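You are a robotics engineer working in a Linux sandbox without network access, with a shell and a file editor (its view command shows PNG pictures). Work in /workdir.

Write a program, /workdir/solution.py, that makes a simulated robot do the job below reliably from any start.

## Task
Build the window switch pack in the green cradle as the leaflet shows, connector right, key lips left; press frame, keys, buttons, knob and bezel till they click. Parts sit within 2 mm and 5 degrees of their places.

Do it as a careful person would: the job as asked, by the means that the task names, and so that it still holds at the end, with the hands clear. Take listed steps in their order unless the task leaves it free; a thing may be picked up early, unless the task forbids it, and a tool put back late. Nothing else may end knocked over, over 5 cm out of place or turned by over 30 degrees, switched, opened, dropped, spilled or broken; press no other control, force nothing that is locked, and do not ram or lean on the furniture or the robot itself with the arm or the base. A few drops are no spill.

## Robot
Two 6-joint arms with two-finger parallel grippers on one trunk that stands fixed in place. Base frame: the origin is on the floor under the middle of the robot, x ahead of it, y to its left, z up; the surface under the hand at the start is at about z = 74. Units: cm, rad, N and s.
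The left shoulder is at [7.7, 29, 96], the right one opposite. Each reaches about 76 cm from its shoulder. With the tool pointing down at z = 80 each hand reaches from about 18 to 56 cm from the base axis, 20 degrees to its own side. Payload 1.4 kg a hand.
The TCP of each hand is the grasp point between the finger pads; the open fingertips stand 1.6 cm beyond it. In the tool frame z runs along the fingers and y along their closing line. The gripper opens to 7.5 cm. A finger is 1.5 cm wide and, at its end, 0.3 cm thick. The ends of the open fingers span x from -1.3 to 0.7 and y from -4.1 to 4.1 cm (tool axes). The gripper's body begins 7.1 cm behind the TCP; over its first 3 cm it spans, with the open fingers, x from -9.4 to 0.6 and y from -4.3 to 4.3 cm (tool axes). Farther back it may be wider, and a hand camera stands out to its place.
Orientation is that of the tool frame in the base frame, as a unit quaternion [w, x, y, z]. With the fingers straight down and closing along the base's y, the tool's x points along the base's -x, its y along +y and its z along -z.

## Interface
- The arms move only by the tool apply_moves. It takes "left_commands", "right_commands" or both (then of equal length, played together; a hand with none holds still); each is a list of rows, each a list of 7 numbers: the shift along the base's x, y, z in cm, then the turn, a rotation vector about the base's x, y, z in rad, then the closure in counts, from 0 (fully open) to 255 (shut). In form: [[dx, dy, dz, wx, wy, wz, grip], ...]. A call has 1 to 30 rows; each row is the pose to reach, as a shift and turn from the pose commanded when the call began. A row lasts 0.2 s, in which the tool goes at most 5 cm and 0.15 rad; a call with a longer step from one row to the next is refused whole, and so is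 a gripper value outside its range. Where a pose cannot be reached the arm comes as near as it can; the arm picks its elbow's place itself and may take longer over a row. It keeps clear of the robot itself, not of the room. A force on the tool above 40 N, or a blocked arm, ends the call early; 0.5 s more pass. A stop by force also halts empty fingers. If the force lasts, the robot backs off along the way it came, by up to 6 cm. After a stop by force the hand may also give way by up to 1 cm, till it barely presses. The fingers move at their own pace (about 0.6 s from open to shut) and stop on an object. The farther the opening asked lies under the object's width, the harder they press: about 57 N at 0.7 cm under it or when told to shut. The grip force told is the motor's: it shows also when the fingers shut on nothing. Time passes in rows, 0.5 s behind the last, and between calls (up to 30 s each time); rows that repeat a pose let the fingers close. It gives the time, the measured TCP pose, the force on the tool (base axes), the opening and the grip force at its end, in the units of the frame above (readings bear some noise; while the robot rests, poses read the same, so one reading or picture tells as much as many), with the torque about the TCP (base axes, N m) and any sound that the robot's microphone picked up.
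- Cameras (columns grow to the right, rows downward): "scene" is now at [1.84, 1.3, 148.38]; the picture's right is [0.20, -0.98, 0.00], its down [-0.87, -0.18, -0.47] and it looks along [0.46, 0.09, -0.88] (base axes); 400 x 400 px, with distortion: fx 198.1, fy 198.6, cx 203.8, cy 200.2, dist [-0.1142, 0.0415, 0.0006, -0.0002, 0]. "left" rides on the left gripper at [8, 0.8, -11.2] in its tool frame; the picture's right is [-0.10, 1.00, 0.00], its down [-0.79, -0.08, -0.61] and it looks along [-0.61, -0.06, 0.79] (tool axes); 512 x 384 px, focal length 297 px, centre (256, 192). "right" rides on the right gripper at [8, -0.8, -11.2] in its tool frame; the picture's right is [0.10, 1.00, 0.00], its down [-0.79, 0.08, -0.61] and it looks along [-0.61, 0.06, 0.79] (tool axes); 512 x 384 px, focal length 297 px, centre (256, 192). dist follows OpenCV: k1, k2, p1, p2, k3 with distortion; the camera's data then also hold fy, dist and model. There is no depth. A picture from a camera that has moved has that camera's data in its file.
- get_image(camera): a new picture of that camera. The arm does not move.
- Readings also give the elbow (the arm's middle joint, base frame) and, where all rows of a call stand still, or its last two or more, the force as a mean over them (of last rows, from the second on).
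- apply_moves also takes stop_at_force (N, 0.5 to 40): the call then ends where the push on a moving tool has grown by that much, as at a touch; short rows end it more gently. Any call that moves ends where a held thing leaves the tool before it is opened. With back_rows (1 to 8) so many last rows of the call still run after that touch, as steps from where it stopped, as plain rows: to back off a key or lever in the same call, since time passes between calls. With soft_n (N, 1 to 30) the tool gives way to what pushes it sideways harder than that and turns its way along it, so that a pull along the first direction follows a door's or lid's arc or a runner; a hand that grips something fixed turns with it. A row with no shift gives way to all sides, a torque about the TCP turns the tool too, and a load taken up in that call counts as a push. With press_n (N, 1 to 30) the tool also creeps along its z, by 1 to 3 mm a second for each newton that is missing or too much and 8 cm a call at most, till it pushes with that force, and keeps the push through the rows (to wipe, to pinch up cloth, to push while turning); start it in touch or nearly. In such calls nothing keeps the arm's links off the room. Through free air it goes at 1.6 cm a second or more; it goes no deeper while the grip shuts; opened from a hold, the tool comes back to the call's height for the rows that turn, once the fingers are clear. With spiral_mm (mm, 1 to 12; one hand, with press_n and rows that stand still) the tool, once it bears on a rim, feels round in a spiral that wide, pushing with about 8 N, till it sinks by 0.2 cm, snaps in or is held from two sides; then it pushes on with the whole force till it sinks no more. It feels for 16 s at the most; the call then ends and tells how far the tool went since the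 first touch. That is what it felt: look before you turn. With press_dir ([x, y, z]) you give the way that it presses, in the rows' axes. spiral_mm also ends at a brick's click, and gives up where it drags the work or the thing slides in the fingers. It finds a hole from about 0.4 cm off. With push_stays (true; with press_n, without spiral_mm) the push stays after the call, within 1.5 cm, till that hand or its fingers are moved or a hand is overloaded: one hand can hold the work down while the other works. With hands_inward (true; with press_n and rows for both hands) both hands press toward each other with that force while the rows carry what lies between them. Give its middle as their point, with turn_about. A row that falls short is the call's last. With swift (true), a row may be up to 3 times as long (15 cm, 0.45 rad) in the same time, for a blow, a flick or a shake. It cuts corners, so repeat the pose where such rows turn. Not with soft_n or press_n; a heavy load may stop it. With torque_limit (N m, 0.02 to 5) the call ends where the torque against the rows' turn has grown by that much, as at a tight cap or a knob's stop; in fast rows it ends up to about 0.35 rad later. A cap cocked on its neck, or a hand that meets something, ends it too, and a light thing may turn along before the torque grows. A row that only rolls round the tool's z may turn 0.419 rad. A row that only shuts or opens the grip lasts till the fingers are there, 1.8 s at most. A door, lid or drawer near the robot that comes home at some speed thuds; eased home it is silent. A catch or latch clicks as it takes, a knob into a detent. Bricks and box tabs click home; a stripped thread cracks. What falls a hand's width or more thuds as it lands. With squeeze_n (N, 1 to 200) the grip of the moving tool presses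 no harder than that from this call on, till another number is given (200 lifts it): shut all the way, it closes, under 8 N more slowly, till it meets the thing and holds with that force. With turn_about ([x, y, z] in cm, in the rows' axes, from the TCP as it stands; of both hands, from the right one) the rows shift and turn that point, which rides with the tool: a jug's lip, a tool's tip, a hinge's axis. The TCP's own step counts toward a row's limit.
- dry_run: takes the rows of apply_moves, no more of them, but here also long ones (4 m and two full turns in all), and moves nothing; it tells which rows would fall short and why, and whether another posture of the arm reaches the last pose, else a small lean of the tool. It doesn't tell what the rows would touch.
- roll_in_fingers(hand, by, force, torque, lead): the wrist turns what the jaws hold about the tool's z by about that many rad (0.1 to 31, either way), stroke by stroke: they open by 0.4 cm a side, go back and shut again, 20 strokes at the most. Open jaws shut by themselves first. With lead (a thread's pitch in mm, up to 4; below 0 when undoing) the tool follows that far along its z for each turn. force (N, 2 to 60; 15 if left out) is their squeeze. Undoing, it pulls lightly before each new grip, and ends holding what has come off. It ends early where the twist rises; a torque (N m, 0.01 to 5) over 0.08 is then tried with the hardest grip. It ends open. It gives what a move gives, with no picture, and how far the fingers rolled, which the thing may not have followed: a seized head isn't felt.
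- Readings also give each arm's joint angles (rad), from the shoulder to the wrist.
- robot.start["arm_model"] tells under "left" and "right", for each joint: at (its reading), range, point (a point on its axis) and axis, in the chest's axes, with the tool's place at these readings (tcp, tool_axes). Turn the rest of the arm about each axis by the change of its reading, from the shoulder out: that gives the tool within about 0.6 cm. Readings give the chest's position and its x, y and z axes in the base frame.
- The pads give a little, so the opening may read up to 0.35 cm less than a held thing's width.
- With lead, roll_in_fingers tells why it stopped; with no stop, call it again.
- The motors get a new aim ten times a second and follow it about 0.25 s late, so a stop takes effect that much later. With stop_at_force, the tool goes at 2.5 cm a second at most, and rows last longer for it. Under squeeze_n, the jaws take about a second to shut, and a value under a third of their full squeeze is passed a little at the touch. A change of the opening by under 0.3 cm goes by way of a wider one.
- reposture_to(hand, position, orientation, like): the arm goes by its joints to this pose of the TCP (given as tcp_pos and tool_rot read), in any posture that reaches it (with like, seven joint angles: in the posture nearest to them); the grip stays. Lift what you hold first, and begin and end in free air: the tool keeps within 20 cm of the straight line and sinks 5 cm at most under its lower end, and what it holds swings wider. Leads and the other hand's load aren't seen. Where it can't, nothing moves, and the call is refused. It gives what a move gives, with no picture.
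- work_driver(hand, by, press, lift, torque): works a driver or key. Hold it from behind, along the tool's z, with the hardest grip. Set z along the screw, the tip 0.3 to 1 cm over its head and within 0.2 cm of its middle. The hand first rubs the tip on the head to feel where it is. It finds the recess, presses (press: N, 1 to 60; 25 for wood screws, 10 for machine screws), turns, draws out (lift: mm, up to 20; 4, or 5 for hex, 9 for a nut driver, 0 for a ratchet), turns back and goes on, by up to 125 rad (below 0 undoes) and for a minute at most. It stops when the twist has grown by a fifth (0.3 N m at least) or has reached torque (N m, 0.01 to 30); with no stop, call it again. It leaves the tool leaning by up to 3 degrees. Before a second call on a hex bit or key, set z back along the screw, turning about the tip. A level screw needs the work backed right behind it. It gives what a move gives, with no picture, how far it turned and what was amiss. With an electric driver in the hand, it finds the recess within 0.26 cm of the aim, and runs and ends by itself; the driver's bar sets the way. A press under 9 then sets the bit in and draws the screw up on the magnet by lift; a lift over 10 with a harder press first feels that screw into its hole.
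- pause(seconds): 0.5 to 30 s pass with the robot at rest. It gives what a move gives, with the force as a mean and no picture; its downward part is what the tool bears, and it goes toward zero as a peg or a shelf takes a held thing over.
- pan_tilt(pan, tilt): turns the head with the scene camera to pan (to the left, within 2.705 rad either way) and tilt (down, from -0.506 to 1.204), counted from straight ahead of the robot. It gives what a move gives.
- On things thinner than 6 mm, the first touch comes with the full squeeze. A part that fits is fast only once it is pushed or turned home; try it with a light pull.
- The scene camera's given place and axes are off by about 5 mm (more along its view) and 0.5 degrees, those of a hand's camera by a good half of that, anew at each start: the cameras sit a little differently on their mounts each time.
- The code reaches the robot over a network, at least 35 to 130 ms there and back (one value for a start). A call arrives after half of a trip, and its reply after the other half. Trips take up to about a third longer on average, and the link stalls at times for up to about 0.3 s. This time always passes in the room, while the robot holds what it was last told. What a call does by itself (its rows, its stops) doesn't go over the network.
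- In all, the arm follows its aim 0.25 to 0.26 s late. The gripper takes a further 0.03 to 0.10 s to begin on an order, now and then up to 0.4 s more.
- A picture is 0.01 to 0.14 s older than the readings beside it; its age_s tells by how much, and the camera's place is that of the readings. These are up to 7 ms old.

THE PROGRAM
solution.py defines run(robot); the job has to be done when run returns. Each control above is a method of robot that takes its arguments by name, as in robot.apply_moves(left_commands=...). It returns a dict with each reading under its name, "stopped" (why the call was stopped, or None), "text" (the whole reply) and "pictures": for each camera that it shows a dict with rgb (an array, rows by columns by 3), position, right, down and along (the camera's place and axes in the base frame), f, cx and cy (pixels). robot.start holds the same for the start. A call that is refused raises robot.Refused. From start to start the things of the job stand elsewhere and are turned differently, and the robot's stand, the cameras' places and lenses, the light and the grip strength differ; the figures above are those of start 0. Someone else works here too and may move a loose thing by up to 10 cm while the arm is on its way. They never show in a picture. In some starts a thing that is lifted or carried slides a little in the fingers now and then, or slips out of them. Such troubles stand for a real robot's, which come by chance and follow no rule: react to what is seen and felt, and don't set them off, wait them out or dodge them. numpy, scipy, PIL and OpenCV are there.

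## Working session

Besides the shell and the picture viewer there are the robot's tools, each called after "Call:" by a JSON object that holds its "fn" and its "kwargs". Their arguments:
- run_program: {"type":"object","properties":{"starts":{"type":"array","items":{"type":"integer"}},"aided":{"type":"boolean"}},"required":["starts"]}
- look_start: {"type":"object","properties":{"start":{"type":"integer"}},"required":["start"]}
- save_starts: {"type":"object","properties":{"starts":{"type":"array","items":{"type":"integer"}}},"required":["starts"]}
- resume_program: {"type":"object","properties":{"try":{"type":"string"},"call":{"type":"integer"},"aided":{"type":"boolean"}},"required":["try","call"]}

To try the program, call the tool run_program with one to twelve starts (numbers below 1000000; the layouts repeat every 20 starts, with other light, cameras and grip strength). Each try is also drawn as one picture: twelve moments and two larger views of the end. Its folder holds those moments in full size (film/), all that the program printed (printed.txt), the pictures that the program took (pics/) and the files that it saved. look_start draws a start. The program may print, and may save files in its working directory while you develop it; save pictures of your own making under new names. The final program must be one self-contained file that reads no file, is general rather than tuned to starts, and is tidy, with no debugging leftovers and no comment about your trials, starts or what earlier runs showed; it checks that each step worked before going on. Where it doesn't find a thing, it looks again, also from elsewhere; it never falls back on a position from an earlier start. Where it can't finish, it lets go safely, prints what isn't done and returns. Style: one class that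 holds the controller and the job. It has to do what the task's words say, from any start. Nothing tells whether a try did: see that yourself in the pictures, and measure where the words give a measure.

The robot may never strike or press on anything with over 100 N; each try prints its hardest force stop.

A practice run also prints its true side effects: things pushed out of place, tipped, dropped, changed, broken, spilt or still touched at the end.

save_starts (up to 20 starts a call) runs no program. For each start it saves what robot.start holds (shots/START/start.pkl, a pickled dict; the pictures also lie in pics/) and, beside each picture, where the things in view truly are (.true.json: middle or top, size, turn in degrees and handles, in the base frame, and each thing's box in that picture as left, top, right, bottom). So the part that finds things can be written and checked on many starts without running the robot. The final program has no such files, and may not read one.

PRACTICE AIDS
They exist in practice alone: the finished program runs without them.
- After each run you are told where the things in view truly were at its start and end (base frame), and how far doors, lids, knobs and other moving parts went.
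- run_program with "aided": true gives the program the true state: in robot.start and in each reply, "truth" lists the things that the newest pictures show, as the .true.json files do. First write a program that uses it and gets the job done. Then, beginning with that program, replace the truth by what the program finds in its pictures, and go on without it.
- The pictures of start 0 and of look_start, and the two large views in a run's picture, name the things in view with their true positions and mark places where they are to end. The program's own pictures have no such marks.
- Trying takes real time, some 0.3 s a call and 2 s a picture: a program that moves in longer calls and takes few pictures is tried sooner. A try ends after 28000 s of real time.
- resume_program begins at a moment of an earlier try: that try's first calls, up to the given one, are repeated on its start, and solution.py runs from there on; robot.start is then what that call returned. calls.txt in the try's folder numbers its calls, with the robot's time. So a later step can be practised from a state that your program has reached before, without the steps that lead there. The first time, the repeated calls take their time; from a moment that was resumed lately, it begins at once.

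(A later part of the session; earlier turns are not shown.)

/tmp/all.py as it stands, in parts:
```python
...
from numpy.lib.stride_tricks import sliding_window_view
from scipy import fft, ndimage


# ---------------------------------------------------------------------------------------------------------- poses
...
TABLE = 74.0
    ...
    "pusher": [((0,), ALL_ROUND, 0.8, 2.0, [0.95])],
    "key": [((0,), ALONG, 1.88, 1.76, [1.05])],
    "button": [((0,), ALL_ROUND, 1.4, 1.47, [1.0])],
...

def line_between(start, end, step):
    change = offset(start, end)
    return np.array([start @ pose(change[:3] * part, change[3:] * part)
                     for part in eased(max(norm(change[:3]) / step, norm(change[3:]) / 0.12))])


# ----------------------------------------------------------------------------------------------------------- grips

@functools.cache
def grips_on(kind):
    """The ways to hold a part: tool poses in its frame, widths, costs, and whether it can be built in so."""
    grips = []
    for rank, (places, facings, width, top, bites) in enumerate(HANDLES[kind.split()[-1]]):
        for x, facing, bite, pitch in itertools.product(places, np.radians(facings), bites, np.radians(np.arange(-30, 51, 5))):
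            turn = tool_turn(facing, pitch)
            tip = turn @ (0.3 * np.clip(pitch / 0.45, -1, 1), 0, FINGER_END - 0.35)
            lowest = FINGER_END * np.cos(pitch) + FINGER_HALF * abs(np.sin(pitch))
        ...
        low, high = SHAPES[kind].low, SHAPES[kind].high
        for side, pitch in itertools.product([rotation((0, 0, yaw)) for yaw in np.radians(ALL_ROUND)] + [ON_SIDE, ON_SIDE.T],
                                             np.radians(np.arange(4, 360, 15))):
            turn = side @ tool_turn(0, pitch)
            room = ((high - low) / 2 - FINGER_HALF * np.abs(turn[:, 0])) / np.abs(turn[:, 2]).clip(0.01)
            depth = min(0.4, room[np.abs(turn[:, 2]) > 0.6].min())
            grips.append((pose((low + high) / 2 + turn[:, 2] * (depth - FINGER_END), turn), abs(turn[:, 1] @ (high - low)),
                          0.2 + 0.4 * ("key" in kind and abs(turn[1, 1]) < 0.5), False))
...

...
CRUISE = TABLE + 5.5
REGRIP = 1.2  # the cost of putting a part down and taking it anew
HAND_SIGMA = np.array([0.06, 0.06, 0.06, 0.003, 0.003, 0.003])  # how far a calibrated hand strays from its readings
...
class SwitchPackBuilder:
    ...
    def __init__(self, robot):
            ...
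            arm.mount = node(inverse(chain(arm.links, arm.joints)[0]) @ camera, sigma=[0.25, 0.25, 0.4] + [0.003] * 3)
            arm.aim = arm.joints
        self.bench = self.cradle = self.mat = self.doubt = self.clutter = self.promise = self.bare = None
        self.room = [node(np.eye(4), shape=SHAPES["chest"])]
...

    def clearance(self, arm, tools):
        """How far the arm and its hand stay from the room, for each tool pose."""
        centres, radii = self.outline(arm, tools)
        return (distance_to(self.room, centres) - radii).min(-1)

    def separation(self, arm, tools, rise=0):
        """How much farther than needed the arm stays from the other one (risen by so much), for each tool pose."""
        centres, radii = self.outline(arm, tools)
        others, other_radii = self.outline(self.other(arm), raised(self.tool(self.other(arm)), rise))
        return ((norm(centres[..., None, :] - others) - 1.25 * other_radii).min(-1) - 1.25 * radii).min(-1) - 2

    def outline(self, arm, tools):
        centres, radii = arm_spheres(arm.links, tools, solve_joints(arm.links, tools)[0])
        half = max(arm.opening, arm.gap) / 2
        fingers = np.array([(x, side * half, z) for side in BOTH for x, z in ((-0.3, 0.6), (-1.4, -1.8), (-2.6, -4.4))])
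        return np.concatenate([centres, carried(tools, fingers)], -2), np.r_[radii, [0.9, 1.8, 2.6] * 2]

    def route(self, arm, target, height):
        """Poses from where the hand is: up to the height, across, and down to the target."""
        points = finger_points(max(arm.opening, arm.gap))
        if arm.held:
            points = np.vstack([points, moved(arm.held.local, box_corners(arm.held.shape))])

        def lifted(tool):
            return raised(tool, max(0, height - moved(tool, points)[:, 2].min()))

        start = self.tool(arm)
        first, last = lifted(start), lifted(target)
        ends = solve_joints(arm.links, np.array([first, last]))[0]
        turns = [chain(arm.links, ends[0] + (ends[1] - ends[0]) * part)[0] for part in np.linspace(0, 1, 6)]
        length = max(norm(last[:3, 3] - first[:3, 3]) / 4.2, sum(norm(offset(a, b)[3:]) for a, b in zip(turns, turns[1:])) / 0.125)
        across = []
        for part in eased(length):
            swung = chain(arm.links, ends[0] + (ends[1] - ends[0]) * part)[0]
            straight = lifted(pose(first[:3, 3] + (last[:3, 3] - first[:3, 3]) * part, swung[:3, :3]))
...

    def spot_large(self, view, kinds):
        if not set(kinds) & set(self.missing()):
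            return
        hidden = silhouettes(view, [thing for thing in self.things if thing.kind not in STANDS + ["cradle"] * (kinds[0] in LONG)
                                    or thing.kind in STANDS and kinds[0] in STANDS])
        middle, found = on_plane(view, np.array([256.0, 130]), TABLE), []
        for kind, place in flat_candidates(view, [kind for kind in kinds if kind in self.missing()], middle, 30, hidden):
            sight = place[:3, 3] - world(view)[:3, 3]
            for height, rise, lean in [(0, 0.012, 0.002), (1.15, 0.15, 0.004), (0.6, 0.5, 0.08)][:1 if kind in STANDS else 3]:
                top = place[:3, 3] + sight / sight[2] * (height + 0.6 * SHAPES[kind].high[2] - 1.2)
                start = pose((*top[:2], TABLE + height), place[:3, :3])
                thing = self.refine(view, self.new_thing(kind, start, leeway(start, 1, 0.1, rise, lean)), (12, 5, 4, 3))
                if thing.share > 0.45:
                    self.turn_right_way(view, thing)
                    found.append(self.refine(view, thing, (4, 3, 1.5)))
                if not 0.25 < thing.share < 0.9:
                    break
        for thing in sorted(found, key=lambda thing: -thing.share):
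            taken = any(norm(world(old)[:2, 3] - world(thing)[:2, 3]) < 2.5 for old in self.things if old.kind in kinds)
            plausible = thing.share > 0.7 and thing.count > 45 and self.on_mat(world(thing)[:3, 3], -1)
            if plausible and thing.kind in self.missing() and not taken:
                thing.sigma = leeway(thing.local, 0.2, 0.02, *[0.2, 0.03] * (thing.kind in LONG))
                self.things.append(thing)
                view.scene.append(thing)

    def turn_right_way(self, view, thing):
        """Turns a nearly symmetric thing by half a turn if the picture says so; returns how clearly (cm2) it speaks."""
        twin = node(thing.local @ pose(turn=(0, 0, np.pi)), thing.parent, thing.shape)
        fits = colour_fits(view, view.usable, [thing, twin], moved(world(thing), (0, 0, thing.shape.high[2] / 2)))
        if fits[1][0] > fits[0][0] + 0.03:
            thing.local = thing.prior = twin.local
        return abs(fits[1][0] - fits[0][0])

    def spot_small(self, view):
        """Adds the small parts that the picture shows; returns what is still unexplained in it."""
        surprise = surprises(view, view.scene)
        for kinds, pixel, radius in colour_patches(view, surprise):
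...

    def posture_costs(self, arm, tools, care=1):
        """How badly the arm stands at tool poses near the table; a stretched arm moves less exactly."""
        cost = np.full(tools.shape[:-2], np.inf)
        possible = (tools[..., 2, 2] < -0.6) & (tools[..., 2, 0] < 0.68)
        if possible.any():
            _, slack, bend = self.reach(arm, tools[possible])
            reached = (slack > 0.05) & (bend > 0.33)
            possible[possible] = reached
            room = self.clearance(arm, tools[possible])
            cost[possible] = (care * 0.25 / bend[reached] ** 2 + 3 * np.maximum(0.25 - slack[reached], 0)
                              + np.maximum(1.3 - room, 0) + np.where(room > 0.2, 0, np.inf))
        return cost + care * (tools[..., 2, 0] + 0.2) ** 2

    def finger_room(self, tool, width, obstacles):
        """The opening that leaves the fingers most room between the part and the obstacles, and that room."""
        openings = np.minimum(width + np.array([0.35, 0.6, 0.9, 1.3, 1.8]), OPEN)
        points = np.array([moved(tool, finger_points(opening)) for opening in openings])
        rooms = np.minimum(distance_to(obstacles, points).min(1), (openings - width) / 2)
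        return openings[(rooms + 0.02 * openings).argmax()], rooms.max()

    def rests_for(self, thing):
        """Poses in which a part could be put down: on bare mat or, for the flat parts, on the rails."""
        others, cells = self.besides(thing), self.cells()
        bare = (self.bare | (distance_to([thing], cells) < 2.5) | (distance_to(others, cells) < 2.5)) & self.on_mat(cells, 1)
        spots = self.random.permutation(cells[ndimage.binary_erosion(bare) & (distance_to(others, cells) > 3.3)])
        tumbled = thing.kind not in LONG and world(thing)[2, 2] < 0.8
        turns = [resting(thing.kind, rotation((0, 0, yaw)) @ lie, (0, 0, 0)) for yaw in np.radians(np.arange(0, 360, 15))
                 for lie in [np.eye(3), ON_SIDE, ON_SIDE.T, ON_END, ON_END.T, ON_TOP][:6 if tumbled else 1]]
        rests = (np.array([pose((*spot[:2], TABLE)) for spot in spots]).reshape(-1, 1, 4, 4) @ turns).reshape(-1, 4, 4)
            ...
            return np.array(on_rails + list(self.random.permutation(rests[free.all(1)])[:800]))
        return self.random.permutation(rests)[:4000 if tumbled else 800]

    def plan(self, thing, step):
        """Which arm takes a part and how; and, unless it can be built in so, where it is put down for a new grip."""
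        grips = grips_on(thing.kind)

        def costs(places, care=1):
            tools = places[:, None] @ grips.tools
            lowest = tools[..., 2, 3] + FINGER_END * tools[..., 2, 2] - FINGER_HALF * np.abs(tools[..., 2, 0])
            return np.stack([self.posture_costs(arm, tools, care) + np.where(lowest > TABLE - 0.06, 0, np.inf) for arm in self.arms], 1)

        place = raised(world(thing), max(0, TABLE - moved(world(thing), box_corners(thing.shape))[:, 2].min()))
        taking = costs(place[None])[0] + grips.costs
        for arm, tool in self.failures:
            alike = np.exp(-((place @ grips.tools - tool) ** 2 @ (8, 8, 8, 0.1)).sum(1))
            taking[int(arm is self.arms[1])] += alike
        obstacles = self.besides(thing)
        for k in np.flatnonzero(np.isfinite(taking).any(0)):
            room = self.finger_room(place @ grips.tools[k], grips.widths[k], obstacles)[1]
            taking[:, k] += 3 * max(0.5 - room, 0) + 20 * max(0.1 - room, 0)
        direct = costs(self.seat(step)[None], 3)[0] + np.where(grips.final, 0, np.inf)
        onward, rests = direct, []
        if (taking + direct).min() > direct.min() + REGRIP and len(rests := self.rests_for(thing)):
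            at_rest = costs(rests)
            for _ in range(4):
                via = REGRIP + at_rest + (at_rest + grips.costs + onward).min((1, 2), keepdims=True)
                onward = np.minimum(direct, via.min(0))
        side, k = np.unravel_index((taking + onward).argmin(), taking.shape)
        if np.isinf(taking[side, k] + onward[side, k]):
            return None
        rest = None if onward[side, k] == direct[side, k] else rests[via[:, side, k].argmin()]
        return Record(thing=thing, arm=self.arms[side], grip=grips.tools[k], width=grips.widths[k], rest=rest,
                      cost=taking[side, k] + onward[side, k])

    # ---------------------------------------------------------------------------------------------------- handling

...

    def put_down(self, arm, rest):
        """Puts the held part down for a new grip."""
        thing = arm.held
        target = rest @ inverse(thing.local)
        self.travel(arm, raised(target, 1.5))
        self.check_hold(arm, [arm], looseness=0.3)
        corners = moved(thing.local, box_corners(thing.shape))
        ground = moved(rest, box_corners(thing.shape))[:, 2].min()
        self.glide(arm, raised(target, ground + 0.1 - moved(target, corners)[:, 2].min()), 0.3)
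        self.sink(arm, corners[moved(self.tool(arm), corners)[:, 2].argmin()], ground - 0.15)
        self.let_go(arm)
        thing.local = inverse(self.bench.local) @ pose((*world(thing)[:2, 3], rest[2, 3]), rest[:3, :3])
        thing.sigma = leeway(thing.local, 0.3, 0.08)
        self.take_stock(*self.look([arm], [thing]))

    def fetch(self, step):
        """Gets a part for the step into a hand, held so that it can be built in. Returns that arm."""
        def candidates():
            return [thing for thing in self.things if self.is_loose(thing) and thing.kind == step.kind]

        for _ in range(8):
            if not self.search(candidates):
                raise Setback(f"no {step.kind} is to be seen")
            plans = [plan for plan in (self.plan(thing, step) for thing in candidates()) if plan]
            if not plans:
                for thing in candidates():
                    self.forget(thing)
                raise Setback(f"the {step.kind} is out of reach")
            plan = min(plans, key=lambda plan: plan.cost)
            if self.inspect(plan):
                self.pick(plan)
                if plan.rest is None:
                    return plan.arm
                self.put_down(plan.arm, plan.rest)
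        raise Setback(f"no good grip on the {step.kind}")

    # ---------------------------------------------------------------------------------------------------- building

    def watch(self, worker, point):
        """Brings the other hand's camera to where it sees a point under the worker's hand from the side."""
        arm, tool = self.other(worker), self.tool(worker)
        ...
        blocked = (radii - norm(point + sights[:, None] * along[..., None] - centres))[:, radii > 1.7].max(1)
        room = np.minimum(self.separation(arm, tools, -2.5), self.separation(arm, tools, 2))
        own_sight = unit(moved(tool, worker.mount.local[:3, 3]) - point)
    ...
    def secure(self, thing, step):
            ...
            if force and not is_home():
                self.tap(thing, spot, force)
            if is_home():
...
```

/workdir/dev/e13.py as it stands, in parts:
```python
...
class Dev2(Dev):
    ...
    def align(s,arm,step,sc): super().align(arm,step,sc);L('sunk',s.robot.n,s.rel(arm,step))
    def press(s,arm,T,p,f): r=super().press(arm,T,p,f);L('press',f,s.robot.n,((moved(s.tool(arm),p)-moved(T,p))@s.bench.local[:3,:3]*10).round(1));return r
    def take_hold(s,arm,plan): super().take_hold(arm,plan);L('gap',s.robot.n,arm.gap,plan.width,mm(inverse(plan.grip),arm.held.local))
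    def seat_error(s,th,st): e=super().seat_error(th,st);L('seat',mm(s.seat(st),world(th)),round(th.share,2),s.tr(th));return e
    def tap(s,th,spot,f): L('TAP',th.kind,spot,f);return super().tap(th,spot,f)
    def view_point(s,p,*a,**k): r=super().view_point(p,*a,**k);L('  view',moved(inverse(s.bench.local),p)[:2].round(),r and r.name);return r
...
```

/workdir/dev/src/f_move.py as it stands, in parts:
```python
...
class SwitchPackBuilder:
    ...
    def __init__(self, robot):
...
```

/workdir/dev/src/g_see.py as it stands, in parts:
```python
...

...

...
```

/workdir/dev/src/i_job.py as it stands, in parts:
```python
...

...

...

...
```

```bash
cd /workdir/dev; mkdir -p bak/r16; cp src/*.py tap.py e13.py bak/r16/; cat > t.py <<'EOF'
from ed import *
# ---- held pose
put('g','''
    def relocate(self, thing, views, scene):
        """Fits a thing that may have moved from several starts, and keeps what agrees best with all the views."""
        origin, prior, sigma, best = thing.local, thing.prior, thing.sigma, (-1,)
        starts = [(np.eye(4), (3, 2)), (np.eye(4), (14, 4, 2))]
        for own in (view for view in views if view.parent is thing.parent and len(views) > 1):
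            tip, camera = moved(inverse(origin), [FINGERTIP, own.local[:3, 3]])
            starts[1:1] = [(pose(unit(camera - tip) * shift), (3, 2)) for shift in (0.25, -0.25, 0.5, -0.5)]
        for k, (change, reaches) in enumerate(starts):
            thing.local, thing.prior = origin @ change, prior @ change
            result = fit([(view, thing) for view in views], [thing], scene, reaches)
            weights = np.minimum(result.count, 20)
            score = result.share @ weights / (weights.sum() + 1) - 0.05 * (k > 0) - 0.05 * (reaches[0] > 6)
            best = (score, thing.local, thing.prior, thing.sigma) if score > best[0] else best
            if best[0] > (0.6 if result.count.sum() > 120 else 0.8):
                break
            thing.sigma = np.maximum(sigma, thing.play)
        _, thing.local, thing.prior, thing.sigma = best
''')
sub('g','''        view.usable = view.usable * ~silhouettes(view, arm.fingers + other.fingers, 2)
''','''        fingers = sorted(other.fingers, key=lambda finger: norm((world(finger) - world(view))[:3, 3]))
        view.usable = view.usable * ~silhouettes(view, arm.fingers + fingers[:1 if other.held else 2], 2)
''')
sub('g','''            thing.before = thing.prior = thing.local
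            if max(thing.sigma[:3]) > 0.12 or among(thing, [arm.held for arm in arms]):
''','''            held = among(thing, [arm.held for arm in self.arms])
            thing.before, thing.prior = thing.local, thing.prior if held else thing.local
            if held or max(thing.sigma[:3]) > 0.12:
''')
put('i','''
    def inspect(self, plan):
        """Brings the open hand over a part and looks at it from there; tells whether it lies as the plan assumes."""
        arm, thing, planned = plan.arm, plan.thing, world(plan.thing)
        arm.opening, _ = self.finger_room(planned @ plan.approach, plan.span, self.besides(thing))
        self.travel(arm, raised(planned @ plan.approach, 2.6))
        thing.sigma = np.maximum(thing.sigma, leeway(thing.local, 0.3, 0.05))
        view, = self.look([arm], [thing])
        if thing.kind in LONG and thing.share > 0.5:
            self.turn_right_way(view, thing)
        self.take_stock(view)
        if among(thing, self.things) and thing.share < 0.5:
            self.forget(thing)
        change = offset(planned, world(thing))
        return among(thing, self.things) and norm(change[:3]) < 1.2 and norm(change[3:]) < 0.3

    def pick(self, plan):
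        """Takes the part that the hand is over, and lifts it."""
        arm, thing = plan.arm, plan.thing
        target = world(thing) @ plan.approach
        self.failures.append((arm, target))
        opening, room = self.finger_room(target, plan.span, self.besides(thing))
        top = moved(world(thing), box_corners(thing.shape))[:, 2].max()
        above = np.clip(top + 0.3 - moved(target, finger_points(0))[:, 2].min(), 0.6, 1.4)
        way, measure = self.aiming(arm, target, FINGERTIP, np.clip(0.4 * room, 0.07, 0.2), 0.04, 0.05)
        arm.opening = opening
        for hover in (raised(target, above), pose(0.15 * way) @ target):
            self.glide(arm, hover)
            self.settle(arm, hover, FINGERTIP, measure, 3)
        self.sink(arm, FINGERTIP, moved(target, FINGERTIP)[2], 3)
        while_open = self.tool(arm)
        self.set_fingers(arm, 0)
        if not self.grips(arm, plan.width):
            self.set_fingers(arm, opening)
            self.lift_off(arm, 3)
            raise Setback(f"the fingers have not caught the {thing.kind}")
        self.take_hold(arm, plan, while_open)
        self.check_hold(arm, [arm])
        thing.gripped = thing.local
        self.lift_off(arm, 1.5)
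        beneath = self.room[0].shape.high[0] + 1 - moved(self.tool(arm) @ thing.local, box_corners(thing.shape))[:, 0].min()
        if beneath > 0:
            self.glide(arm, pose((beneath, 0, 0)) @ self.tool(arm))
        if not self.grips(arm, plan.width):
            raise Setback(f"the {thing.kind} has slipped")
        self.failures.pop()

    def take_hold(self, arm, plan, while_open):
        """Hangs the part on the hand, squared and centred by the fingers. The hand may have given way as they shut."""
        thing, jump = plan.thing, offset(while_open, self.tool(arm))
        found = inverse(while_open @ pose(jump[:3] / 2, jump[3:] / 2)) @ world(thing) @ plan.approach
        shift = moved(found, FINGERTIP) * (1, 0, 1)
        thing.local = thing.prior = pose(shift, rotvec(found[:3, :3]) * (0, 1, 0)) @ pose(-FINGERTIP) @ inverse(plan.grip)
        squeezed = np.abs(thing.local[1, :3]) > 0.9
        thing.play = np.r_[np.where(squeezed, 0.03, 0.15 + norm(jump[:3]) / 2), np.where(squeezed, 0.04, 0.015)]
        thing.parent, thing.lit, thing.width, arm.held = arm.hand, thing.kind in LONG, plan.width, thing

    def check_hold(self, arm, arms, focus=(), looseness=1.0):
        """Measures how the part sits in the fingers."""
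        thing = arm.held
        thing.sigma = thing.play * looseness
        if self.grips(arm, thing.width):
            self.look(arms, [thing, *focus])
        if not self.grips(arm, thing.width) or thing.share < 0.3 and thing.count > 10:
            raise Setback(f"the {thing.kind} has slipped")

    def has_slid(self, arm):
        """Whether the hand's camera shows the part elsewhere than when it was gripped."""
        thing = arm.held
        then, now = (moved(place, (thing.shape.low + thing.shape.high) / 2) for place in (thing.gripped, thing.local))
        aside = norm(np.cross(now - then, unit(then - arm.mount.local[:3, 3])))
        return aside > 0.15 or norm(offset(thing.gripped, thing.local)[3:]) > 0.12
''')
sub('i','''        if self.reach(arm, self.seated_tool(arm, step))[1] < 0:
            raise Setback(f"the {thing.kind} has turned in the fingers")
''','''        if self.has_slid(arm) and self.setbacks < 3 or self.reach(arm, self.seated_tool(arm, step))[1] < 0:
            raise Setback(f"the {thing.kind} has slid in the fingers")
        thing.prior = thing.local
''')
sub('i','''        for attempt in range(8):
            try:
                if attempt:
''','''        for self.setbacks in range(8):
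            try:
                if self.setbacks:
''')
sub('f','self.snaps = self.pops = 0','self.snaps = self.pops = self.setbacks = 0')
sub('i','arm.drag[0] / 2 + turn','0.85 * arm.drag[0] + turn')
sub('b','[(x, y, -8.6, 3.2) for x in (-7, -2) for y in (-3.4, 3.4)]','[(x, y, z, 3.25) for x, z in ((-7.3, -8.3), (-2, -8.65)) for y in (-3.4, 3.4)]')
EOF
python t.py; cat pl.py lib.py truths.py
```

```text
"planner check on the true layouts"
from lib import *
NAMES=eval(open('tap.py').read().split('NAMES=')[1].split('\n')[0])
def layout(s):
    st=pickle.load(open(f'/workdir/shots/{s}/start.pkl','rb'))
    class R:
        start=st
        def get_image(s,camera): return st
    b=SwitchPackBuilder(R());b.withdraw=lambda a:0;b.find_bench();T={}
    for f in glob.glob(f'/workdir/shots/{s}/pics/*.true.json'):
        J=json.load(open(f))
        for t in (J if isinstance(J,list) else J['things']):
            if t['name'] in NAMES:T[(NAMES[t['name']],*t['centre'])]=t
    for k,t in T.items():
        sh=SHAPES[k[0]];Rz=rotation((0,0,np.radians(t['yaw'])))
        if k[0]=='pusher' and t['centre'][2]<74.6: Rz=Rz@ON_END
        P=pose(np.array(t['centre'])-Rz@(sh.low+sh.high)/2,Rz)
        if k[0] not in('board','pad','frame'):P=resting(k[0],Rz,(*t['centre'][:2],74))
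        b.things.append(b.new_thing(k[0],P))
    for k,p in(('rack',(0,-10.2,0)),('rails',(-21.1,-4,0)),('rest',(-20.6,-16.5,0))): b.things.append(b.new_thing(k,b.bench.local@pose(p)))
    b.mat=np.array([[-32.5,-26],[40,43]]);b.bare=distance_to(b.things,b.cells())>1.5
    return b
if __name__=='__main__':
  for s in sys.argv[1:]:
    b=layout(s);out=[];t0=time.time()
    for t in list(b.things):
        if not b.is_loose(t):continue
        st=Record(**vars([x for x in STEPS if x.kind==t.kind][0]));st.base='cradle';d='';c=0;old=t.local
        for i in range(4):
            p=b.plan(t,st)
            if not p: d+='NONE';break
            T=world(t)@p.grip;d+=f"{p.arm.name[0]}{-np.degrees(np.arcsin(T[2,0])):.0f}";c=p.cost if i==0 else c
            if p.rest is None:break
            t.local=inverse(b.bench.local)@p.rest
        t.local=old
        if 'NONE' in d or c>3 or t.kind in LONG: out.append(f"{t.kind[:3]}:{d}({c:.1f})")
    print(s,b.bench.local[:2,3].round(),*out,f'{time.time()-t0:.0f}s')
import glob,pickle,sys,time,json,os
os.environ['OMP_NUM_THREADS']=os.environ['OPENBLAS_NUM_THREADS']='1'
SRC=''.join(open(f).read() for f in sorted(glob.glob('/workdir/dev/src/*.py')));open('/tmp/all.py','w').write(SRC)
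exec(compile(SRC,'/tmp/all.py','exec'))
from mont import mont,crop
np.set_printoptions(precision=2,suppress=True,linewidth=190)
def rundir(n,s=None): return sorted(glob.glob(f'/workdir/runs/{int(n):03d}_start'+('*' if s is None else str(s))))[0]
def u8(im,gamma=1): return np.clip(255*(np.maximum(im,0)/255)**gamma,0,255).astype(np.uint8)
def draw(view,found,s=2,box=None,gamma=.7,flip=True):
    im=cv2.resize(u8(view.image,gamma),None,fx=s,fy=s,interpolation=cv2.INTER_CUBIC); allp=[]
    for p in found:
        if not p or p.view is not view: continue
        px=project(view,moved(world(p.thing),p.points))[0]; allp.append(px)
        for a,d,m,w in zip(px,p.along,p.miss,p.score):
            c=(0,255,0) if abs(m)<.5 and w>.5 else (255,255,0) if abs(m)<1 and w>.5 else (255,0,0)
            cv2.line(im,tuple((((a-d*.25+.5)*s-.5)*16).astype(int)),tuple((((a+d*.25+.5)*s-.5)*16).astype(int)),c,1,cv2.LINE_AA,4)
    if box=='auto':
        P=np.vstack(allp); box=np.r_[np.maximum(P.min(0)-10,0),P.max(0)+10].astype(int)
    if box is not None: im=im[int(box[1]*s):int(box[3]*s),int(box[0]*s):int(box[2]*s)]
    return im[::-1,::-1].copy() if flip else im
def calls(d,pics=True):
    f=open(d+'/calls.pkl','rb');out=[];files=sorted(glob.glob(d+'/pics/*.png'),key=lambda x:int(os.path.basename(x).split('_')[0]))[3:]
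    while True:
        try: c=pickle.load(f)
        except Exception: return out
        if c[0]=='get_image':
            for cam,p in c[2]['pictures'].items():
                p['file']=files.pop(0); assert cam in p['file']
                if pics: p['rgb']=cv2.imread(p['file'])[...,::-1]
        out.append(c)
def state(run,s,n):
    "builder with arms' readings after call n, and things of the last look"
    C=calls(rundir(run,s),False)
    class R: start=C[0][2]
    b=SwitchPackBuilder(R);b.C=C
    for c in C[1:]:
        if c[0]=='mark': b.m=c[1]
        elif c[0]!='dry_run':
            if c[2]['n']>n: b.next=c;break
            if c[0]!='get_image': b.note(c[2])
    return b
def looks(run,s,pick=lambda m:True):
    "yields (mark, views, things, scene) with the logged poses"
    C=calls(rundir(run,s),False);gains={}
    for i,c in enumerate(C):
        if c[0]=='mark' and c[1]['tag']=='look' and pick(c[1]):
            m=c[1];things=[node(t['pose'],shape=SHAPES[t['kind']],kind=t['kind'],t=t) for t in m['things']];F=[];P=[]
            for t in things: t.lit=not t.t['held'] or t.t['built'] or t.kind in LONG
            for a in m['arms']:
                h=node(a['hand']);F+=[node(pose((0,sd*a['gap']/2,0)),h,f,kind='finger') for sd,f in zip(BOTH,FINGERS)];P.append(node(np.eye(4),h,PALM,kind='palm'))
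            V=[]
            for g,cam in zip([x for x in C[max(i-6,0):i] if x[0]=='get_image'][-len(m['cams']):],m['cams']):
                (name,p),=g[2]['pictures'].items();v=picture_view({**p,'rgb':cv2.imread(p['file'])[...,::-1]},gains.get(name));gains[name]=v.gains
                v.local=v.prior=cam;v.usable[288:]=0;v.usable*=~silhouettes(v,F,2);v.name=name;v.cam=(run,s,name);v.truth=g[2].get('truth');V.append(v)
            yield m,V,things,things+F+P
def rebuilt(run,s,pick=lambda m:True):
    "yields (builder, mark, views) as they were just after each look"
    C=calls(rundir(run,s),False)
    class R: start=C[0][2]
    for m,V,things,scene in looks(run,s,pick):
        b=SwitchPackBuilder(R);b.bench=node(m['bench']);b.mat=m['mat'];b.room=b.room[:1]+[node(m['leaflet'],b.bench,SHAPES['leaflet'])]
        hi=b.mat[1];b.room+=[node(np.eye(4),b.bench,shape_of([w],50)) for w in (block(hi[0]+1,hi[0]+30,-90,90,-1,90,MAT),block(-90,90,hi[1]+6,hi[1]+30,-1,90,MAT))]
        for t in things: t.local=t.prior=inverse(m['bench'])@t.local;t.parent=b.bench;t.share,t.count,t.sigma=t.t['share'],t.t['count'],t.t['sigma'];t.step=STEPS[0] if t.t['built'] else None;t.play=0
        b.things=things;b.cradle=things[0];b.built=[t for t in things if t.step]
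        b.promise=b.nearness(b.bench.local[:3,3],30);b.clutter=0*b.promise;b.bare=b.promise>-1
        for a,h in zip(b.arms,m['arms']): a.zero,a.joints,a.lead,a.opening=h['zero'],h['joints'],h['lead'],h['opening'];a.gap=h['gap'];a.mount.local=h['mount'];a.stand=h['hand']@inverse(b.tool(a))
        for v in V: v.scene=list(scene)
        yield b,m,V
from lib import *
NAMES=eval(open('/workdir/dev/tap.py').read().split('NAMES=')[1].split('\n')[0]);NUM={'pusher':4,'silver key':2,'black key':2}
ALL={}
for s in range(20):
    T=[]
    def add(J):
        for t in J:
            k=NAMES.get(t['name']);same=[x for x in T if x['kind']==k]
            if k and len(same)<NUM.get(k,1) and t['centre'][2]<77.5 and not any(norm(np.array(x['centre'])-t['centre'])<1 for x in same): T.append(dict(t,kind=k))
    for f in glob.glob(f'/workdir/shots/{s}/pics/*.true.json'):
        J=json.load(open(f));add(J if isinstance(J,list) else J['things'])
    for d in glob.glob('/workdir/runs/*'):
        if int(d.split('start')[1])%20==s and len(T)<17 and os.path.exists(d+'/calls.pkl'):
            for c in calls(d,False)[:60]: add((c[2] or {}).get('truth') or [])
    ALL[s]=T
    print(s,len(T),[(t['kind'],t['centre'][:2],t['yaw'],round(d)) for t in T if (d:=min(norm(np.array(t['centre'][:2])-(6,y)) for y in(30,-30)))>62.5])
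pickle.dump(ALL,open('truths.pkl','wb'))
```

```bash
cd /workdir/dev; cat > t.py <<'EOF'
from ed import *
s=open(path('i')).read().replace('plan.approach','plan.grip').replace('plan.span','plan.width');open(path('i'),'w').write(s)
put('h','''
    def posture_costs(self, arm, tools, care=1):
        """How badly the arm stands at tool poses near the table; a stretched arm moves less exactly."""
        cost = np.full(tools.shape[:-2], np.inf)
        over_table = (tools[..., 2, :3] @ HAND_SPHERES[:, :3].T - HAND_SPHERES[:, 3]).min(-1) + tools[..., 2, 3] - TABLE
        possible = (over_table > 0.4) & (tools[..., 2, 2] < 0)
        if possible.any():
            _, slack, bend = self.reach(arm, tools[possible])
            reached = (slack > 0.05) & (bend > 0.25)
            possible[possible] = reached
            room = np.minimum(self.clearance(arm, tools[possible]), over_table[possible])
            cost[possible] = (care * 0.25 / bend[reached] ** 2 + 3 * np.maximum(0.25 - slack[reached], 0)
                              + np.maximum(1.3 - room, 0) + np.where(room > 0.2, 0, np.inf))
        return cost + care * (tools[..., 2, 0] + 0.2) ** 2

    def finger_room(self, tool, width, obstacles):
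        """The opening that leaves the fingers most room between the part and the obstacles, and that room."""
        openings = np.minimum(width + np.array([0.35, 0.6, 0.9, 1.3, 1.8]), OPEN)
        points = np.array([moved(tool, finger_points(opening)) for opening in openings])
        rooms = np.minimum(distance_to(obstacles, points).min(1), (openings - width) / 2)
        return openings[(rooms + 0.02 * openings).argmax()], rooms.max()

    def crowding_cost(self, tool, width, obstacles):
        """How badly other things stand in the way of a grip."""
        hand_room = (distance_to(obstacles, moved(tool, HAND_SPHERES[:, :3])) - HAND_SPHERES[:, 3]).min()
        room = min(self.finger_room(tool, width, obstacles)[1], hand_room)
        return 3 * max(0.5 - room, 0) + 20 * max(0.1 - room, 0)
''')
put('h','''
    def plan(self, thing, step):
        """Which arm takes a part and how; and, unless it can be built in so, where it is put down for a new grip."""
        grips, obstacles = grips_on(thing.kind), self.besides(thing)
        place = raised(world(thing), max(0, TABLE - moved(world(thing), box_corners(thing.shape))[:, 2].min()))

        def costs(places, care=1):
            tools = places[:, None] @ grips.tools
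            lowest = tools[..., 2, 3] + FINGER_END * tools[..., 2, 2] - FINGER_HALF * np.abs(tools[..., 2, 0])
            return np.stack([self.posture_costs(arm, tools, care) + np.where(lowest > TABLE - 0.06, 0, np.inf) for arm in self.arms], 1)

        def crowding(where, k):
            return self.crowding_cost(where @ grips.tools[k], grips.widths[k], obstacles)

        def crowding_at_rest(n):
            return crowding(rests[n], k) + crowding(rests[n], (at_rest[n] + grips.costs + onward).min(0).argmin())

        taking = costs(place[None])[0] + grips.costs
        for arm, tool in self.failures:
            taking[int(arm is self.arms[1])] += np.exp(-((place @ grips.tools - tool) ** 2 @ (8, 8, 8, 0.1)).sum(1))
        onward = direct = costs(self.seat(step)[None], 3)[0] + np.where(grips.final, 0, np.inf)
        cost, (side, k) = cheapest(taking + direct, lambda _, k: crowding(place, k))
        if cost > direct.min() + REGRIP + taking.min() and len(rests := self.rests_for(thing)):
            at_rest = costs(rests)
            for _ in range(4):
                via = REGRIP + at_rest + (at_rest + grips.costs + onward).min((1, 2), keepdims=True)
                onward = np.minimum(direct, via.min(0))
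            cost, (side, k) = cheapest(taking + onward, lambda _, k: crowding(place, k))
        rest = None
        if onward[side, k] < direct[side, k]:
            rest = rests[cheapest(via[:, side, k], crowding_at_rest)[1]]
        return Record(thing=thing, arm=self.arms[side], grip=grips.tools[k], width=grips.widths[k], rest=rest, cost=cost)
''')
sub('h','[:4000 if tumbled else 800]','[:1500 if tumbled else 500]')
put('e','''
def line_between(start, end, step):
    change = offset(start, end)
    return np.array([start @ pose(change[:3] * part, change[3:] * part)
                     for part in eased(max(norm(change[:3]) / step, norm(change[3:]) / 0.12))])


def cheapest(costs, extra):
    """Cost and index of the cheapest option. extra(*index) is a further cost, worked out only where it can matter."""
    best = (np.inf, (0,) * costs.ndim)
    for index in zip(*np.unravel_index(np.argsort(costs, axis=None)[:400], costs.shape)):
        if costs[index] >= best[0]:
            break
        best = min(best, (costs[index] + extra(*index), index))
    return best
''')
sub('e','''        for side, pitch in itertools.product([rotation((0, 0, yaw)) for yaw in np.radians(ALL_ROUND)] + [ON_SIDE, ON_SIDE.T],
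                                             np.radians(np.arange(4, 360, 15))):
            turn = side @ tool_turn(0, pitch)
''','''        sides = [rotation((0, 0, yaw)) for yaw in np.radians(ALL_ROUND)] + [ON_SIDE, ON_SIDE.T]
        for side, pitch, rise in itertools.product(sides, np.radians(np.arange(5, 360, 15)), (0, 0.3) if kind == "pusher" else (0,)):
            turn, middle = side @ tool_turn(0, pitch), (low + high) / 2 + (0, 0, rise)
''')
sub('e','pose((low + high) / 2 + turn[:, 2] * (depth - FINGER_END), turn)','pose(middle + turn[:, 2] * (depth - FINGER_END), turn)')
sub('b','''    "key": [((0,), ALONG, 1.88, 1.76, [1.05])],''','''    "key": [((0,), ALONG, 1.88, 1.76, [1.05]), ((-0.5, 0.5), ALONG, 1.88, 1.76, [1.05])],''')
# arm-arm
put('f','''
    def clearance(self, arm, tools):
        """How far the arm and its hand stay from the room and from the other arm when folded, for each tool pose."""
        centres, radii = self.outline(arm, tools)
        room = (distance_to(self.room, centres) - radii).min(-1)
        near = norm(tools[..., :2, 3] - self.other(arm).folded[:2, 3]) < 30
        room[near] = np.minimum(room[near], self.separation(arm, tools[near], self.other(arm).folded))
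        return room

    def separation(self, arm, tools, other_tool=None):
        """How much farther than needed the arm stays from the other one, for each tool pose."""
        other = self.other(arm)
        centres, radii = self.outline(arm, tools)
        others, other_radii = self.outline(other, self.tool(other) if other_tool is None else other_tool)
        distances = cdist(centres.reshape(-1, 3), others) - 1.25 * other_radii
        return (distances.min(1).reshape(centres.shape[:-1]) - 1.25 * radii).min(-1) - 2

    def travel(self, arm, target, insist=False):
        """Takes the hand to a pose through free air; the other arm makes way if need be."""
        if not insist and self.separation(arm, np.array([*self.best_route(arm, target), raised(target, -2.5)])).min() < 1.5:
            with contextlib.suppress(Setback):
                self.withdraw(self.other(arm))
        if arm.adrift:
            if self.tool(arm)[2, 3] < CRUISE + 2:
                self.lift_off(arm, CRUISE + 3 - self.tool(arm)[2, 3])
            with contextlib.suppress(*[self.robot.Refused] * insist):
                self.anchor(arm)
        self.follow(arm, self.best_route(arm, target), 2)

    def withdraw(self, arm):
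        """Folds the arm back in front of its shoulder."""
        if norm(arm.folded[:3, 3] - self.tool(arm)[:3, 3]) > 3:
            self.travel(arm, arm.folded, insist=True)
''')
sub('f','''            arm.aim = arm.joints
''','''            arm.aim, arm.folded = arm.joints, pose(arm.links.base + (21, 0, 5), tool_turn(0, 0.1))
''')
sub('i','room = np.minimum(self.separation(arm, tools, -2.5), self.separation(arm, tools, 2))','room = np.minimum(*(self.separation(arm, tools, raised(tool, rise)) for rise in (-2.5, 2)))')
sub('a','from scipy import fft, ndimage\n','from scipy import fft, ndimage\nfrom scipy.spatial.distance import cdist\n')
EOF
python t.py
cat > pl.py <<'EOF'
"planner check on the true layouts"
from lib import *
ALL=pickle.load(open('/workdir/dev/truths.pkl','rb'))
def layout(s):
    st=pickle.load(open(f'/workdir/shots/{s}/start.pkl','rb'))
    class R:
        start=st
        def get_image(s,camera): return st
    b=SwitchPackBuilder(R());b.withdraw=lambda a:0;b.find_bench(0)
    for t in ALL[int(s)%20]:
        k=t['kind'];sh=SHAPES[k];Rz=rotation((0,0,np.radians(t['yaw'])))
        if k=='pusher' and t['centre'][2]<74.6: Rz=Rz@ON_END
        P=pose(np.array(t['centre'])-Rz@(sh.low+sh.high)/2,Rz)
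        if k not in('board','pad','frame'):P=resting(k,Rz,(*t['centre'][:2],74))
        b.things.append(b.new_thing(k,P))
    for k,p in(('rack',(0,-10.2,0)),('rails',(-21.1,-4,0)),('rest',(-20.6,-16.5,0))): b.things.append(b.new_thing(k,b.bench.local@pose(p)))
    b.bare=distance_to(b.things,b.cells())>1.5
    return b
if __name__=='__main__':
  for s in sys.argv[1:]:
    b=layout(s);out=[];t0=time.time()
    for t in list(b.things):
        if not b.is_loose(t):continue
        st=Record(**vars([x for x in STEPS if x.kind==t.kind][0]));st.base='cradle';d='';c=0;old=t.local
        for i in range(4):
            p=b.plan(t,st)
            if np.isinf(p.cost): d+='NONE';break
            T=world(t)@p.grip;d+=f"{p.arm.name[0]}{-np.degrees(np.arcsin(T[2,0])):.0f}";c=p.cost if i==0 else c
            if p.rest is None:break
            t.local=inverse(b.bench.local)@p.rest
        t.local=old
        if 'NONE' in d or c>3.5: out.append(f"{t.kind[:3]}:{d}({c:.1f},{min(norm(world(t)[:2,3]-a.links.base[:2]) for a in b.arms):.0f})")
    print(s,b.bench.local[:2,3].round(),*out,f'{time.time()-t0:.0f}s',flush=True)
EOF
(python pl.py 0 1 2 3 4 5 6 7 8 9 > /tmp/a.txt 2>&1 & python pl.py 10 11 12 13 14 15 16 17 18 19 > /tmp/b.txt 2>&1; wait); cat /tmp/a.txt /tmp/b.txt
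```

```text
0 [51.  7.] fra:l-0l15(5.0,26) sil:r50l25(4.5,64) bez:NONE(0.0,71) 5s
1 [ 45. -11.] 1s
2 [52. 18.] fra:l-0(3.7,21) gre:l15l25(9.3,39) bez:l45l25(3.6,66) 3s
3 [47. 11.] fra:r-0l5(4.3,41) 3s
4 [54. 11.] bez:l50l30l35(18.6,71) bla:r50l25(5.4,66) 3s
5 [ 51. -30.] 1s
6 [46.  7.] 6s
7 [ 55. -10.] hou:l40r-5(5.2,62) boa:l15r-5(8.9,53) bez:r40r35(4.6,61) 6s
8 [49.  8.] pus:r35l50l20(7.7,52) fra:l5(3.7,26) sil:l50l20(3.5,65) 7s
9 [50.  7.] fra:l-0l15(5.1,26) 5s
10 [ 46. -35.] 1s
11 [51.  7.] fra:r-0l15(5.3,27) sil:NONE(0.0,69) blu:NONE(0.0,72) 4s
12 [49.  8.] fra:l-0(8.2,25) sil:r35l20(4.4,63) 2s
13 [49.  7.] fra:l5(3.9,26) bla:l50l25(5.8,68) red:l20(4.1,39) blu:l50l30(3.6,63) 4s
14 [47. 10.] fra:l-5(4.1,21) 2s
15 [53. 10.] sil:r50l25(4.8,62) blu:l45l35(5.1,55) bez:l45l25(3.7,70) 3s
16 [47. 12.] fra:l-5(3.7,20) 2s
17 [49.  9.] fra:l5(3.7,27) sil:l50r15l20(6.3,66) sil:r50l20(4.3,64) 2s
18 [46. 11.] fra:r-0l5(4.4,27) sil:l50(8.0,67) 2s
19 [47. 12.] boa:l-0(6.1,29) bez:l35l15l20(4.7,62) 6s
```

```bash
cd /workdir/dev; cat > t.py <<'EOF'
from ed import *
put('i','''
    def press(self, arm, target, point, force, draw=(0, 0, 0)):
        """Moves straight to the target, bears down with a point of the hand, draws it along if asked to, and eases off.

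        All joints give way evenly. Returns how far the point has stayed above its target.
        """
        path = [(tool, 0) for tool in line_between(self.tool(arm), target, 0.2)]
        path += [(target, load) for load in np.linspace(0, force, 2 + int(force / 3))[1:]]
        path += [(tool, force) for tool in line_between(target, pose(draw) @ target, 0.4)[1:]]
        aims, last = [], arm.joints
        for tool, load in path:
            joints = self.readings_for(arm, tool)
            lever = jacobian(arm.links, joints, moved(tool, point))[2]
            arm.lead, last = np.clip(arm.lead + (joints - last) / 0.002, -1, 1), joints
            aims.append(joints + arm.lead * self.friction(arm, joints) * (0.5, 1, 1, 1, 0.5, 0.5) - lever * load / STIFFNESS)
        self.send(arm, aims)
        self.send(arm, [(aims[-1] + arm.joints) / 2, arm.joints])
        return (moved(self.tool(arm), point) - moved(target, point))[2]

    def tap(self, spot, force, draw=(0, 0, 0)):
        """Presses on a spot with the shut fingers. To draw a far thing along, the hand may lie low and on its side."""
        pitches, rolls = (range(30, 70, 3), range(-60, 61, 15)) if any(draw) else (range(0, 46, 5), [0])
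        yaws, pitches, rolls = np.radians(list(itertools.product(range(0, 360, 5), pitches, rolls))).T
        turns = tool_turn(yaws, pitches) @ [rotation((0, 0, roll)) for roll in rolls]
        tips = np.c_[-np.clip(turns[:, 2, :2] / 0.3, -1, 1) * (0.4, 0.2), np.full(len(turns), FINGER_END)]
        tools = np.array([pose(spot - turn @ tip, turn) for turn, tip in zip(turns, tips)])

        def crowding(_, k):
            points = moved(tools[k], finger_points(0))
            return 4 * max(0.5 - distance_to(self.things, points[points[:, 2] > spot[2] + 0.5]).min(), 0)

        cost, (side, k) = cheapest(np.array([self.posture_costs(arm, tools) for arm in self.arms]), crowding)
        if np.isinf(cost):
            raise Setback("no finger reaches the part")
        arm, hover = self.arms[side], raised(tools[k], 0.6)
        arm.opening = 0
        self.travel(arm, raised(hover, 1.6))
        self.look([arm])
        self.glide(arm, hover)
        self.settle(arm, hover, tips[k], np.diag([7, 7, 0, 10, 10, 10]), 3)
        self.press(arm, raised(tools[k], -0.1), tips[k], force, draw)
        self.lift_off(arm, 3)
''')
sub('i','self.tap(thing, spot, force)','self.tap(moved(world(thing), spot), force)')
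put('i','''
    def put_down(self, arm, rest):
        """Puts the held part down for a new grip."""
        thing = arm.held
        target = rest @ inverse(thing.local)
        self.travel(arm, raised(target, 1.5))
        self.check_hold(arm, [arm])
        corners = moved(thing.local, box_corners(thing.shape))
        ground = moved(rest, box_corners(thing.shape))[:, 2].min()
        self.glide(arm, raised(target, ground + 0.1 - moved(target, corners)[:, 2].min()), 0.3)
        self.sink(arm, corners[moved(self.tool(arm), corners)[:, 2].argmin()], ground - 0.15)
        self.let_go(arm)
        thing.local = inverse(self.bench.local) @ pose((*world(thing)[:2, 3], rest[2, 3]), rest[:3, :3])
        thing.sigma = leeway(thing.local, 0.3, 0.08)
        self.take_stock(*self.look([arm], [thing]))

    def way_home(self, thing):
        """The level way from a thing to the nearer shoulder."""
        return min(((arm.links.base - world(thing)[:3, 3]) * (1, 1, 0) for arm in self.arms), key=norm)

    def draw_nearer(self, thing):
        """Slides a part that lies too far away for a grip over the mat, with a fingertip on its top."""
        corners, home = moved(world(thing), box_corners(thing.shape)), self.way_home(thing)
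        edges = moved(world(thing), thing.shape.mids[::3])

        def room(draw):
            return min(1.5, distance_to(self.besides(thing), edges + np.linspace(0.1, 1, 10)[:, None, None] * draw).min())

        draws = [rotation((0, 0, turn)) @ unit(home) * length for length in (norm(home) - FAR + 4, 3) for turn in (0, 0.4, -0.4, 0.8, -0.8)]
        draw = max(draws, key=room)
        self.tap(np.array([*corners.mean(0)[:2], corners[:, 2].max()]), 3, draw)
        thing.local = inverse(self.bench.local) @ pose(draw) @ world(thing)

    def fetch(self, step):
        """Gets a part for the step into a hand, held so that it can be built in. Returns that arm."""
        def candidates():
            return [thing for thing in self.things if self.is_loose(thing) and thing.kind == step.kind]

        for _ in range(8):
            if not self.search(candidates):
                raise Setback(f"no {step.kind} is to be seen")
            plan = min((self.plan(thing, step) for thing in candidates()), key=lambda plan: plan.cost)
            if plan.cost > 9 and norm(self.way_home(plan.thing)) > FAR:
                self.draw_nearer(plan.thing)
                self.forget(plan.thing)
            elif np.isinf(plan.cost):
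                self.forget(plan.thing)
                raise Setback(f"the {step.kind} is out of reach")
            elif self.inspect(plan):
                self.pick(plan)
                if plan.rest is None:
                    return plan.arm
                self.put_down(plan.arm, plan.rest)
        raise Setback(f"no good grip on the {step.kind}")
''')
sub('f','REGRIP = 1.2','FAR = 66  # from a shoulder; beyond this few grips are within reach\nREGRIP = 1.2')
put('g','''
    def spot_large(self, view, kinds):
        """Adds the missing stands or flat parts of these kinds that the picture shows."""
        if not set(kinds) & set(self.missing()):
            return
        hidden = silhouettes(view, [thing for thing in self.things if thing.kind not in STANDS + ["cradle"] * (kinds[0] in LONG)
                                    or thing.kind in STANDS and kinds[0] in STANDS])
        hidden |= ~self.on_mat(on_plane(view, np.indices(hidden.shape[::-1]).T, TABLE + 0.6), -3)
        middle, found = on_plane(view, np.array([256.0, 130]), TABLE), []
        for kind, place in flat_candidates(view, [kind for kind in kinds if kind in self.missing()], middle, 30, hidden):
            found.append(self.fit_large(view, kind, place))
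        for thing in sorted(found, key=lambda thing: -thing.share):
            taken = any(norm(world(old)[:2, 3] - world(thing)[:2, 3]) < 2.5 for old in self.things if old.kind in kinds)
            in_view = sample(view.usable, project(view, moved(world(thing), thing.shape.mids))[0]).mean()
            plausible = thing.share > 0.7 and thing.count > 45 and in_view > 0.6 and self.on_mat(world(thing)[:3, 3], 1)
            if plausible and thing.kind in self.missing() and not taken:
                thing.sigma = leeway(thing.local, 0.2, 0.02, *[0.2, 0.03] * (thing.kind in LONG))
                self.things.append(thing)
                view.scene.append(thing)

    def fit_large(self, view, kind, place):
        """The best fit of a large thing near a place: on the mat or on a stand, tilted, or shifted along its length."""
        sight, best = place[:3, 3] - world(view)[:3, 3], None
        lies = [(0, 0.012, 0.002), (1.15, 0.15, 0.004), (0.6, 0.5, 0.08)][:1 if kind in STANDS else 3]
        for shift, (height, rise, lean) in itertools.product((0, 2, -2), lies):
            top = moved(place, (shift, 0, 0)) + sight / sight[2] * (height + 0.6 * SHAPES[kind].high[2] - 1.2)
            start = pose((*top[:2], TABLE + height), place[:3, :3])
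            thing = self.refine(view, self.new_thing(kind, start, leeway(start, 1, 0.1, rise, lean)), (12, 5, 4, 3))
            if thing.share > 0.45:
                self.turn_right_way(view, thing)
                self.refine(view, thing, (4, 3, 1.5))
            best = thing if best is None or thing.share > best.share else best
            if not 0.25 < best.share < (0.8 if shift else 0.9):
                break
        return best
''')
sub('e13.py','''def press(s,arm,T,p,f): r=super().press(arm,T,p,f)''','''def press(s,arm,T,p,f,*a): r=super().press(arm,T,p,f,*a)''')
sub('e13.py','def take_hold(s,arm,plan): super().take_hold(arm,plan)','def take_hold(s,arm,plan,w): super().take_hold(arm,plan,w)')
sub('e13.py',"def tap(s,th,spot,f): L('TAP',th.kind,spot,f);return super().tap(th,spot,f)","def tap(s,spot,*a): L('TAP',s.robot.n,spot,*a);return super().tap(spot,*a)")
EOF
python t.py
cat > t.py <<'EOF'
from lib import *
# accuracy of the coarse cradle pose in saved starts
import pl
for d in sorted(glob.glob('/workdir/shots/*'),key=lambda d:int(d.split('/')[-1])):
    s=int(d.split('/')[-1]);T=None
    for f in glob.glob(d+'/pics/*.true.json'):
        J=json.load(open(f))
        for t in (J if isinstance(J,list) else J['things']):
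            if 'cradle' in t['name'] or 'fixture' in t['name']: T=t
    if s==0: print(set(t['name'] for t in (J if isinstance(J,list) else J['things'])))
    print(s,T and (T['centre'],T['yaw']))
    if s>2: break
EOF
python t.py; ls /workdir/shots | wc -l
```

```text
{'white guide frame', 'dark grey housing', 'blue push button', 'silver window key', 'orange pusher', 'black window key', 'black mirror knob', 'red push button', 'green circuit board', 'green push button', 'silicone key pad'}
0 None
1 None
2 None
3 None
20
```

```bash
cd /workdir/dev; cat > t.py <<'EOF'
from lib import *
seen={}
for d in sorted(glob.glob('/workdir/runs/01[1-6]*')):
    s=int(d.split('start')[1])
    try: C=calls(d,False)
    except Exception as e: continue
    M=[c[1] for c in C if c[0]=='mark' and 'bench' in c[1]]
    G=[c[2]['pictures']['scene'] for c in C if c[0]=='get_image' and 'scene' in c[2]['pictures']]
    if len(M)<16 or not G: continue
    B=M[-1]['bench'];p=G[0];p['rgb']=cv2.imread(p['file'])[...,::-1]
    class R:
        start=C[0][2]
        def get_image(s,camera): return {'pictures':{'scene':p}}
    b=SwitchPackBuilder(R());b.withdraw=lambda a:0
    for a in b.arms: a.joints=solve_joints(a.links,a.folded)[0]
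    b.find_bench(0);e0=offset(B,b.bench.local)
    v=picture_view(p);best=(0,)
    for dx,dy,yaw in itertools.product((0,),(0,),(0,.1,-.1)):
      for R_ in ((3,2,1.5),(10,3,2,1.5)):
        c=node(world(b.cradle)@pose((dx,dy,0),(0,0,yaw)),None,SHAPES['cradle'],leeway(np.eye(4),2,.1));r=fit([(v,c)],[c],[c],R_)
        if r.share[0]>best[0]: best=(r.share[0],c.local,yaw,R_)
    e1=offset(B,best[1])
    print(d[-12:],(e0*[1,1,1,1,1,57])[[0,1,5]].round(1),(e1*[1,1,1,1,1,57])[[0,1,5]].round(1),round(best[0],2),best[2:],flush=True)
EOF
python t.py
```

```text
/012_start15 [ 1.1 -1.6 -0.4] [ 0.7 -0.6  3.9] 0.71 (0.1, (10, 3, 2, 1.5))
/012_start16 [0.4 1.1 0.5] [0.  1.7 1.3] 0.94 (0, (3, 2, 1.5))Traceback (most recent call last):
  File "/workdir/dev/t.py", line 22, in <module>
    e1=offset(B,best[1])
                ~~~~^^^
IndexError: tuple index out of range
```

```bash
cd /workdir/dev; sed -i 's/best=(0,)/best=(-1,)/; s/01\[1-6\]/01[4-6]/' t.py; python t.py
```

```text
/014_start10 [-1.  -0.8  1.4] [-1.3 -0.2  2. ] 0.58 (0.1, (3, 2, 1.5))
s/015_start0 [0.6 0.1 0.6] [0.5 0.7 0.4] 1.0 (0, (3, 2, 1.5))
s/015_start1 [ 1.5 -1.   0.2] [ 1.1 -0.5 -0.2] 0.98 (-0.1, (3, 2, 1.5))
/015_start10 [-0.9 -0.9  1.4] [-1.3 -0.3  2. ] 0.7 (0.1, (3, 2, 1.5))
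s/015_start4 [ 0.2 -0.8 -0.6] [ 0.2 -0.8 -0.6] 0.0 (0, (3, 2, 1.5))
s/016_start0 [0.7 0.3 0.7] [0.6 0.8 0.4] 1.0 (0, (3, 2, 1.5))
s/016_start1 [ 1.6 -1.   0.1] [ 1.2 -0.5 -0.3] 0.98 (-0.1, (3, 2, 1.5))
/016_start11 [ 1.3 -0.5 -0.5] [ 1.2 -0.   4.6] 0.7 (0.1, (10, 3, 2, 1.5))
/016_start13 [-1.8 -2.   0.8] [-1.9 -1.5  1.6] 0.92 (0.1, (3, 2, 1.5))
s/016_start4 [ 0.3 -0.7 -0.6] [ 0.3 -0.7 -0.6] 0.0 (0, (3, 2, 1.5))
s/016_start9 [1.4 0.3 0.3] [1.3 1.  5.2] 0.68 (0.1, (10, 3, 2, 1.5))
```

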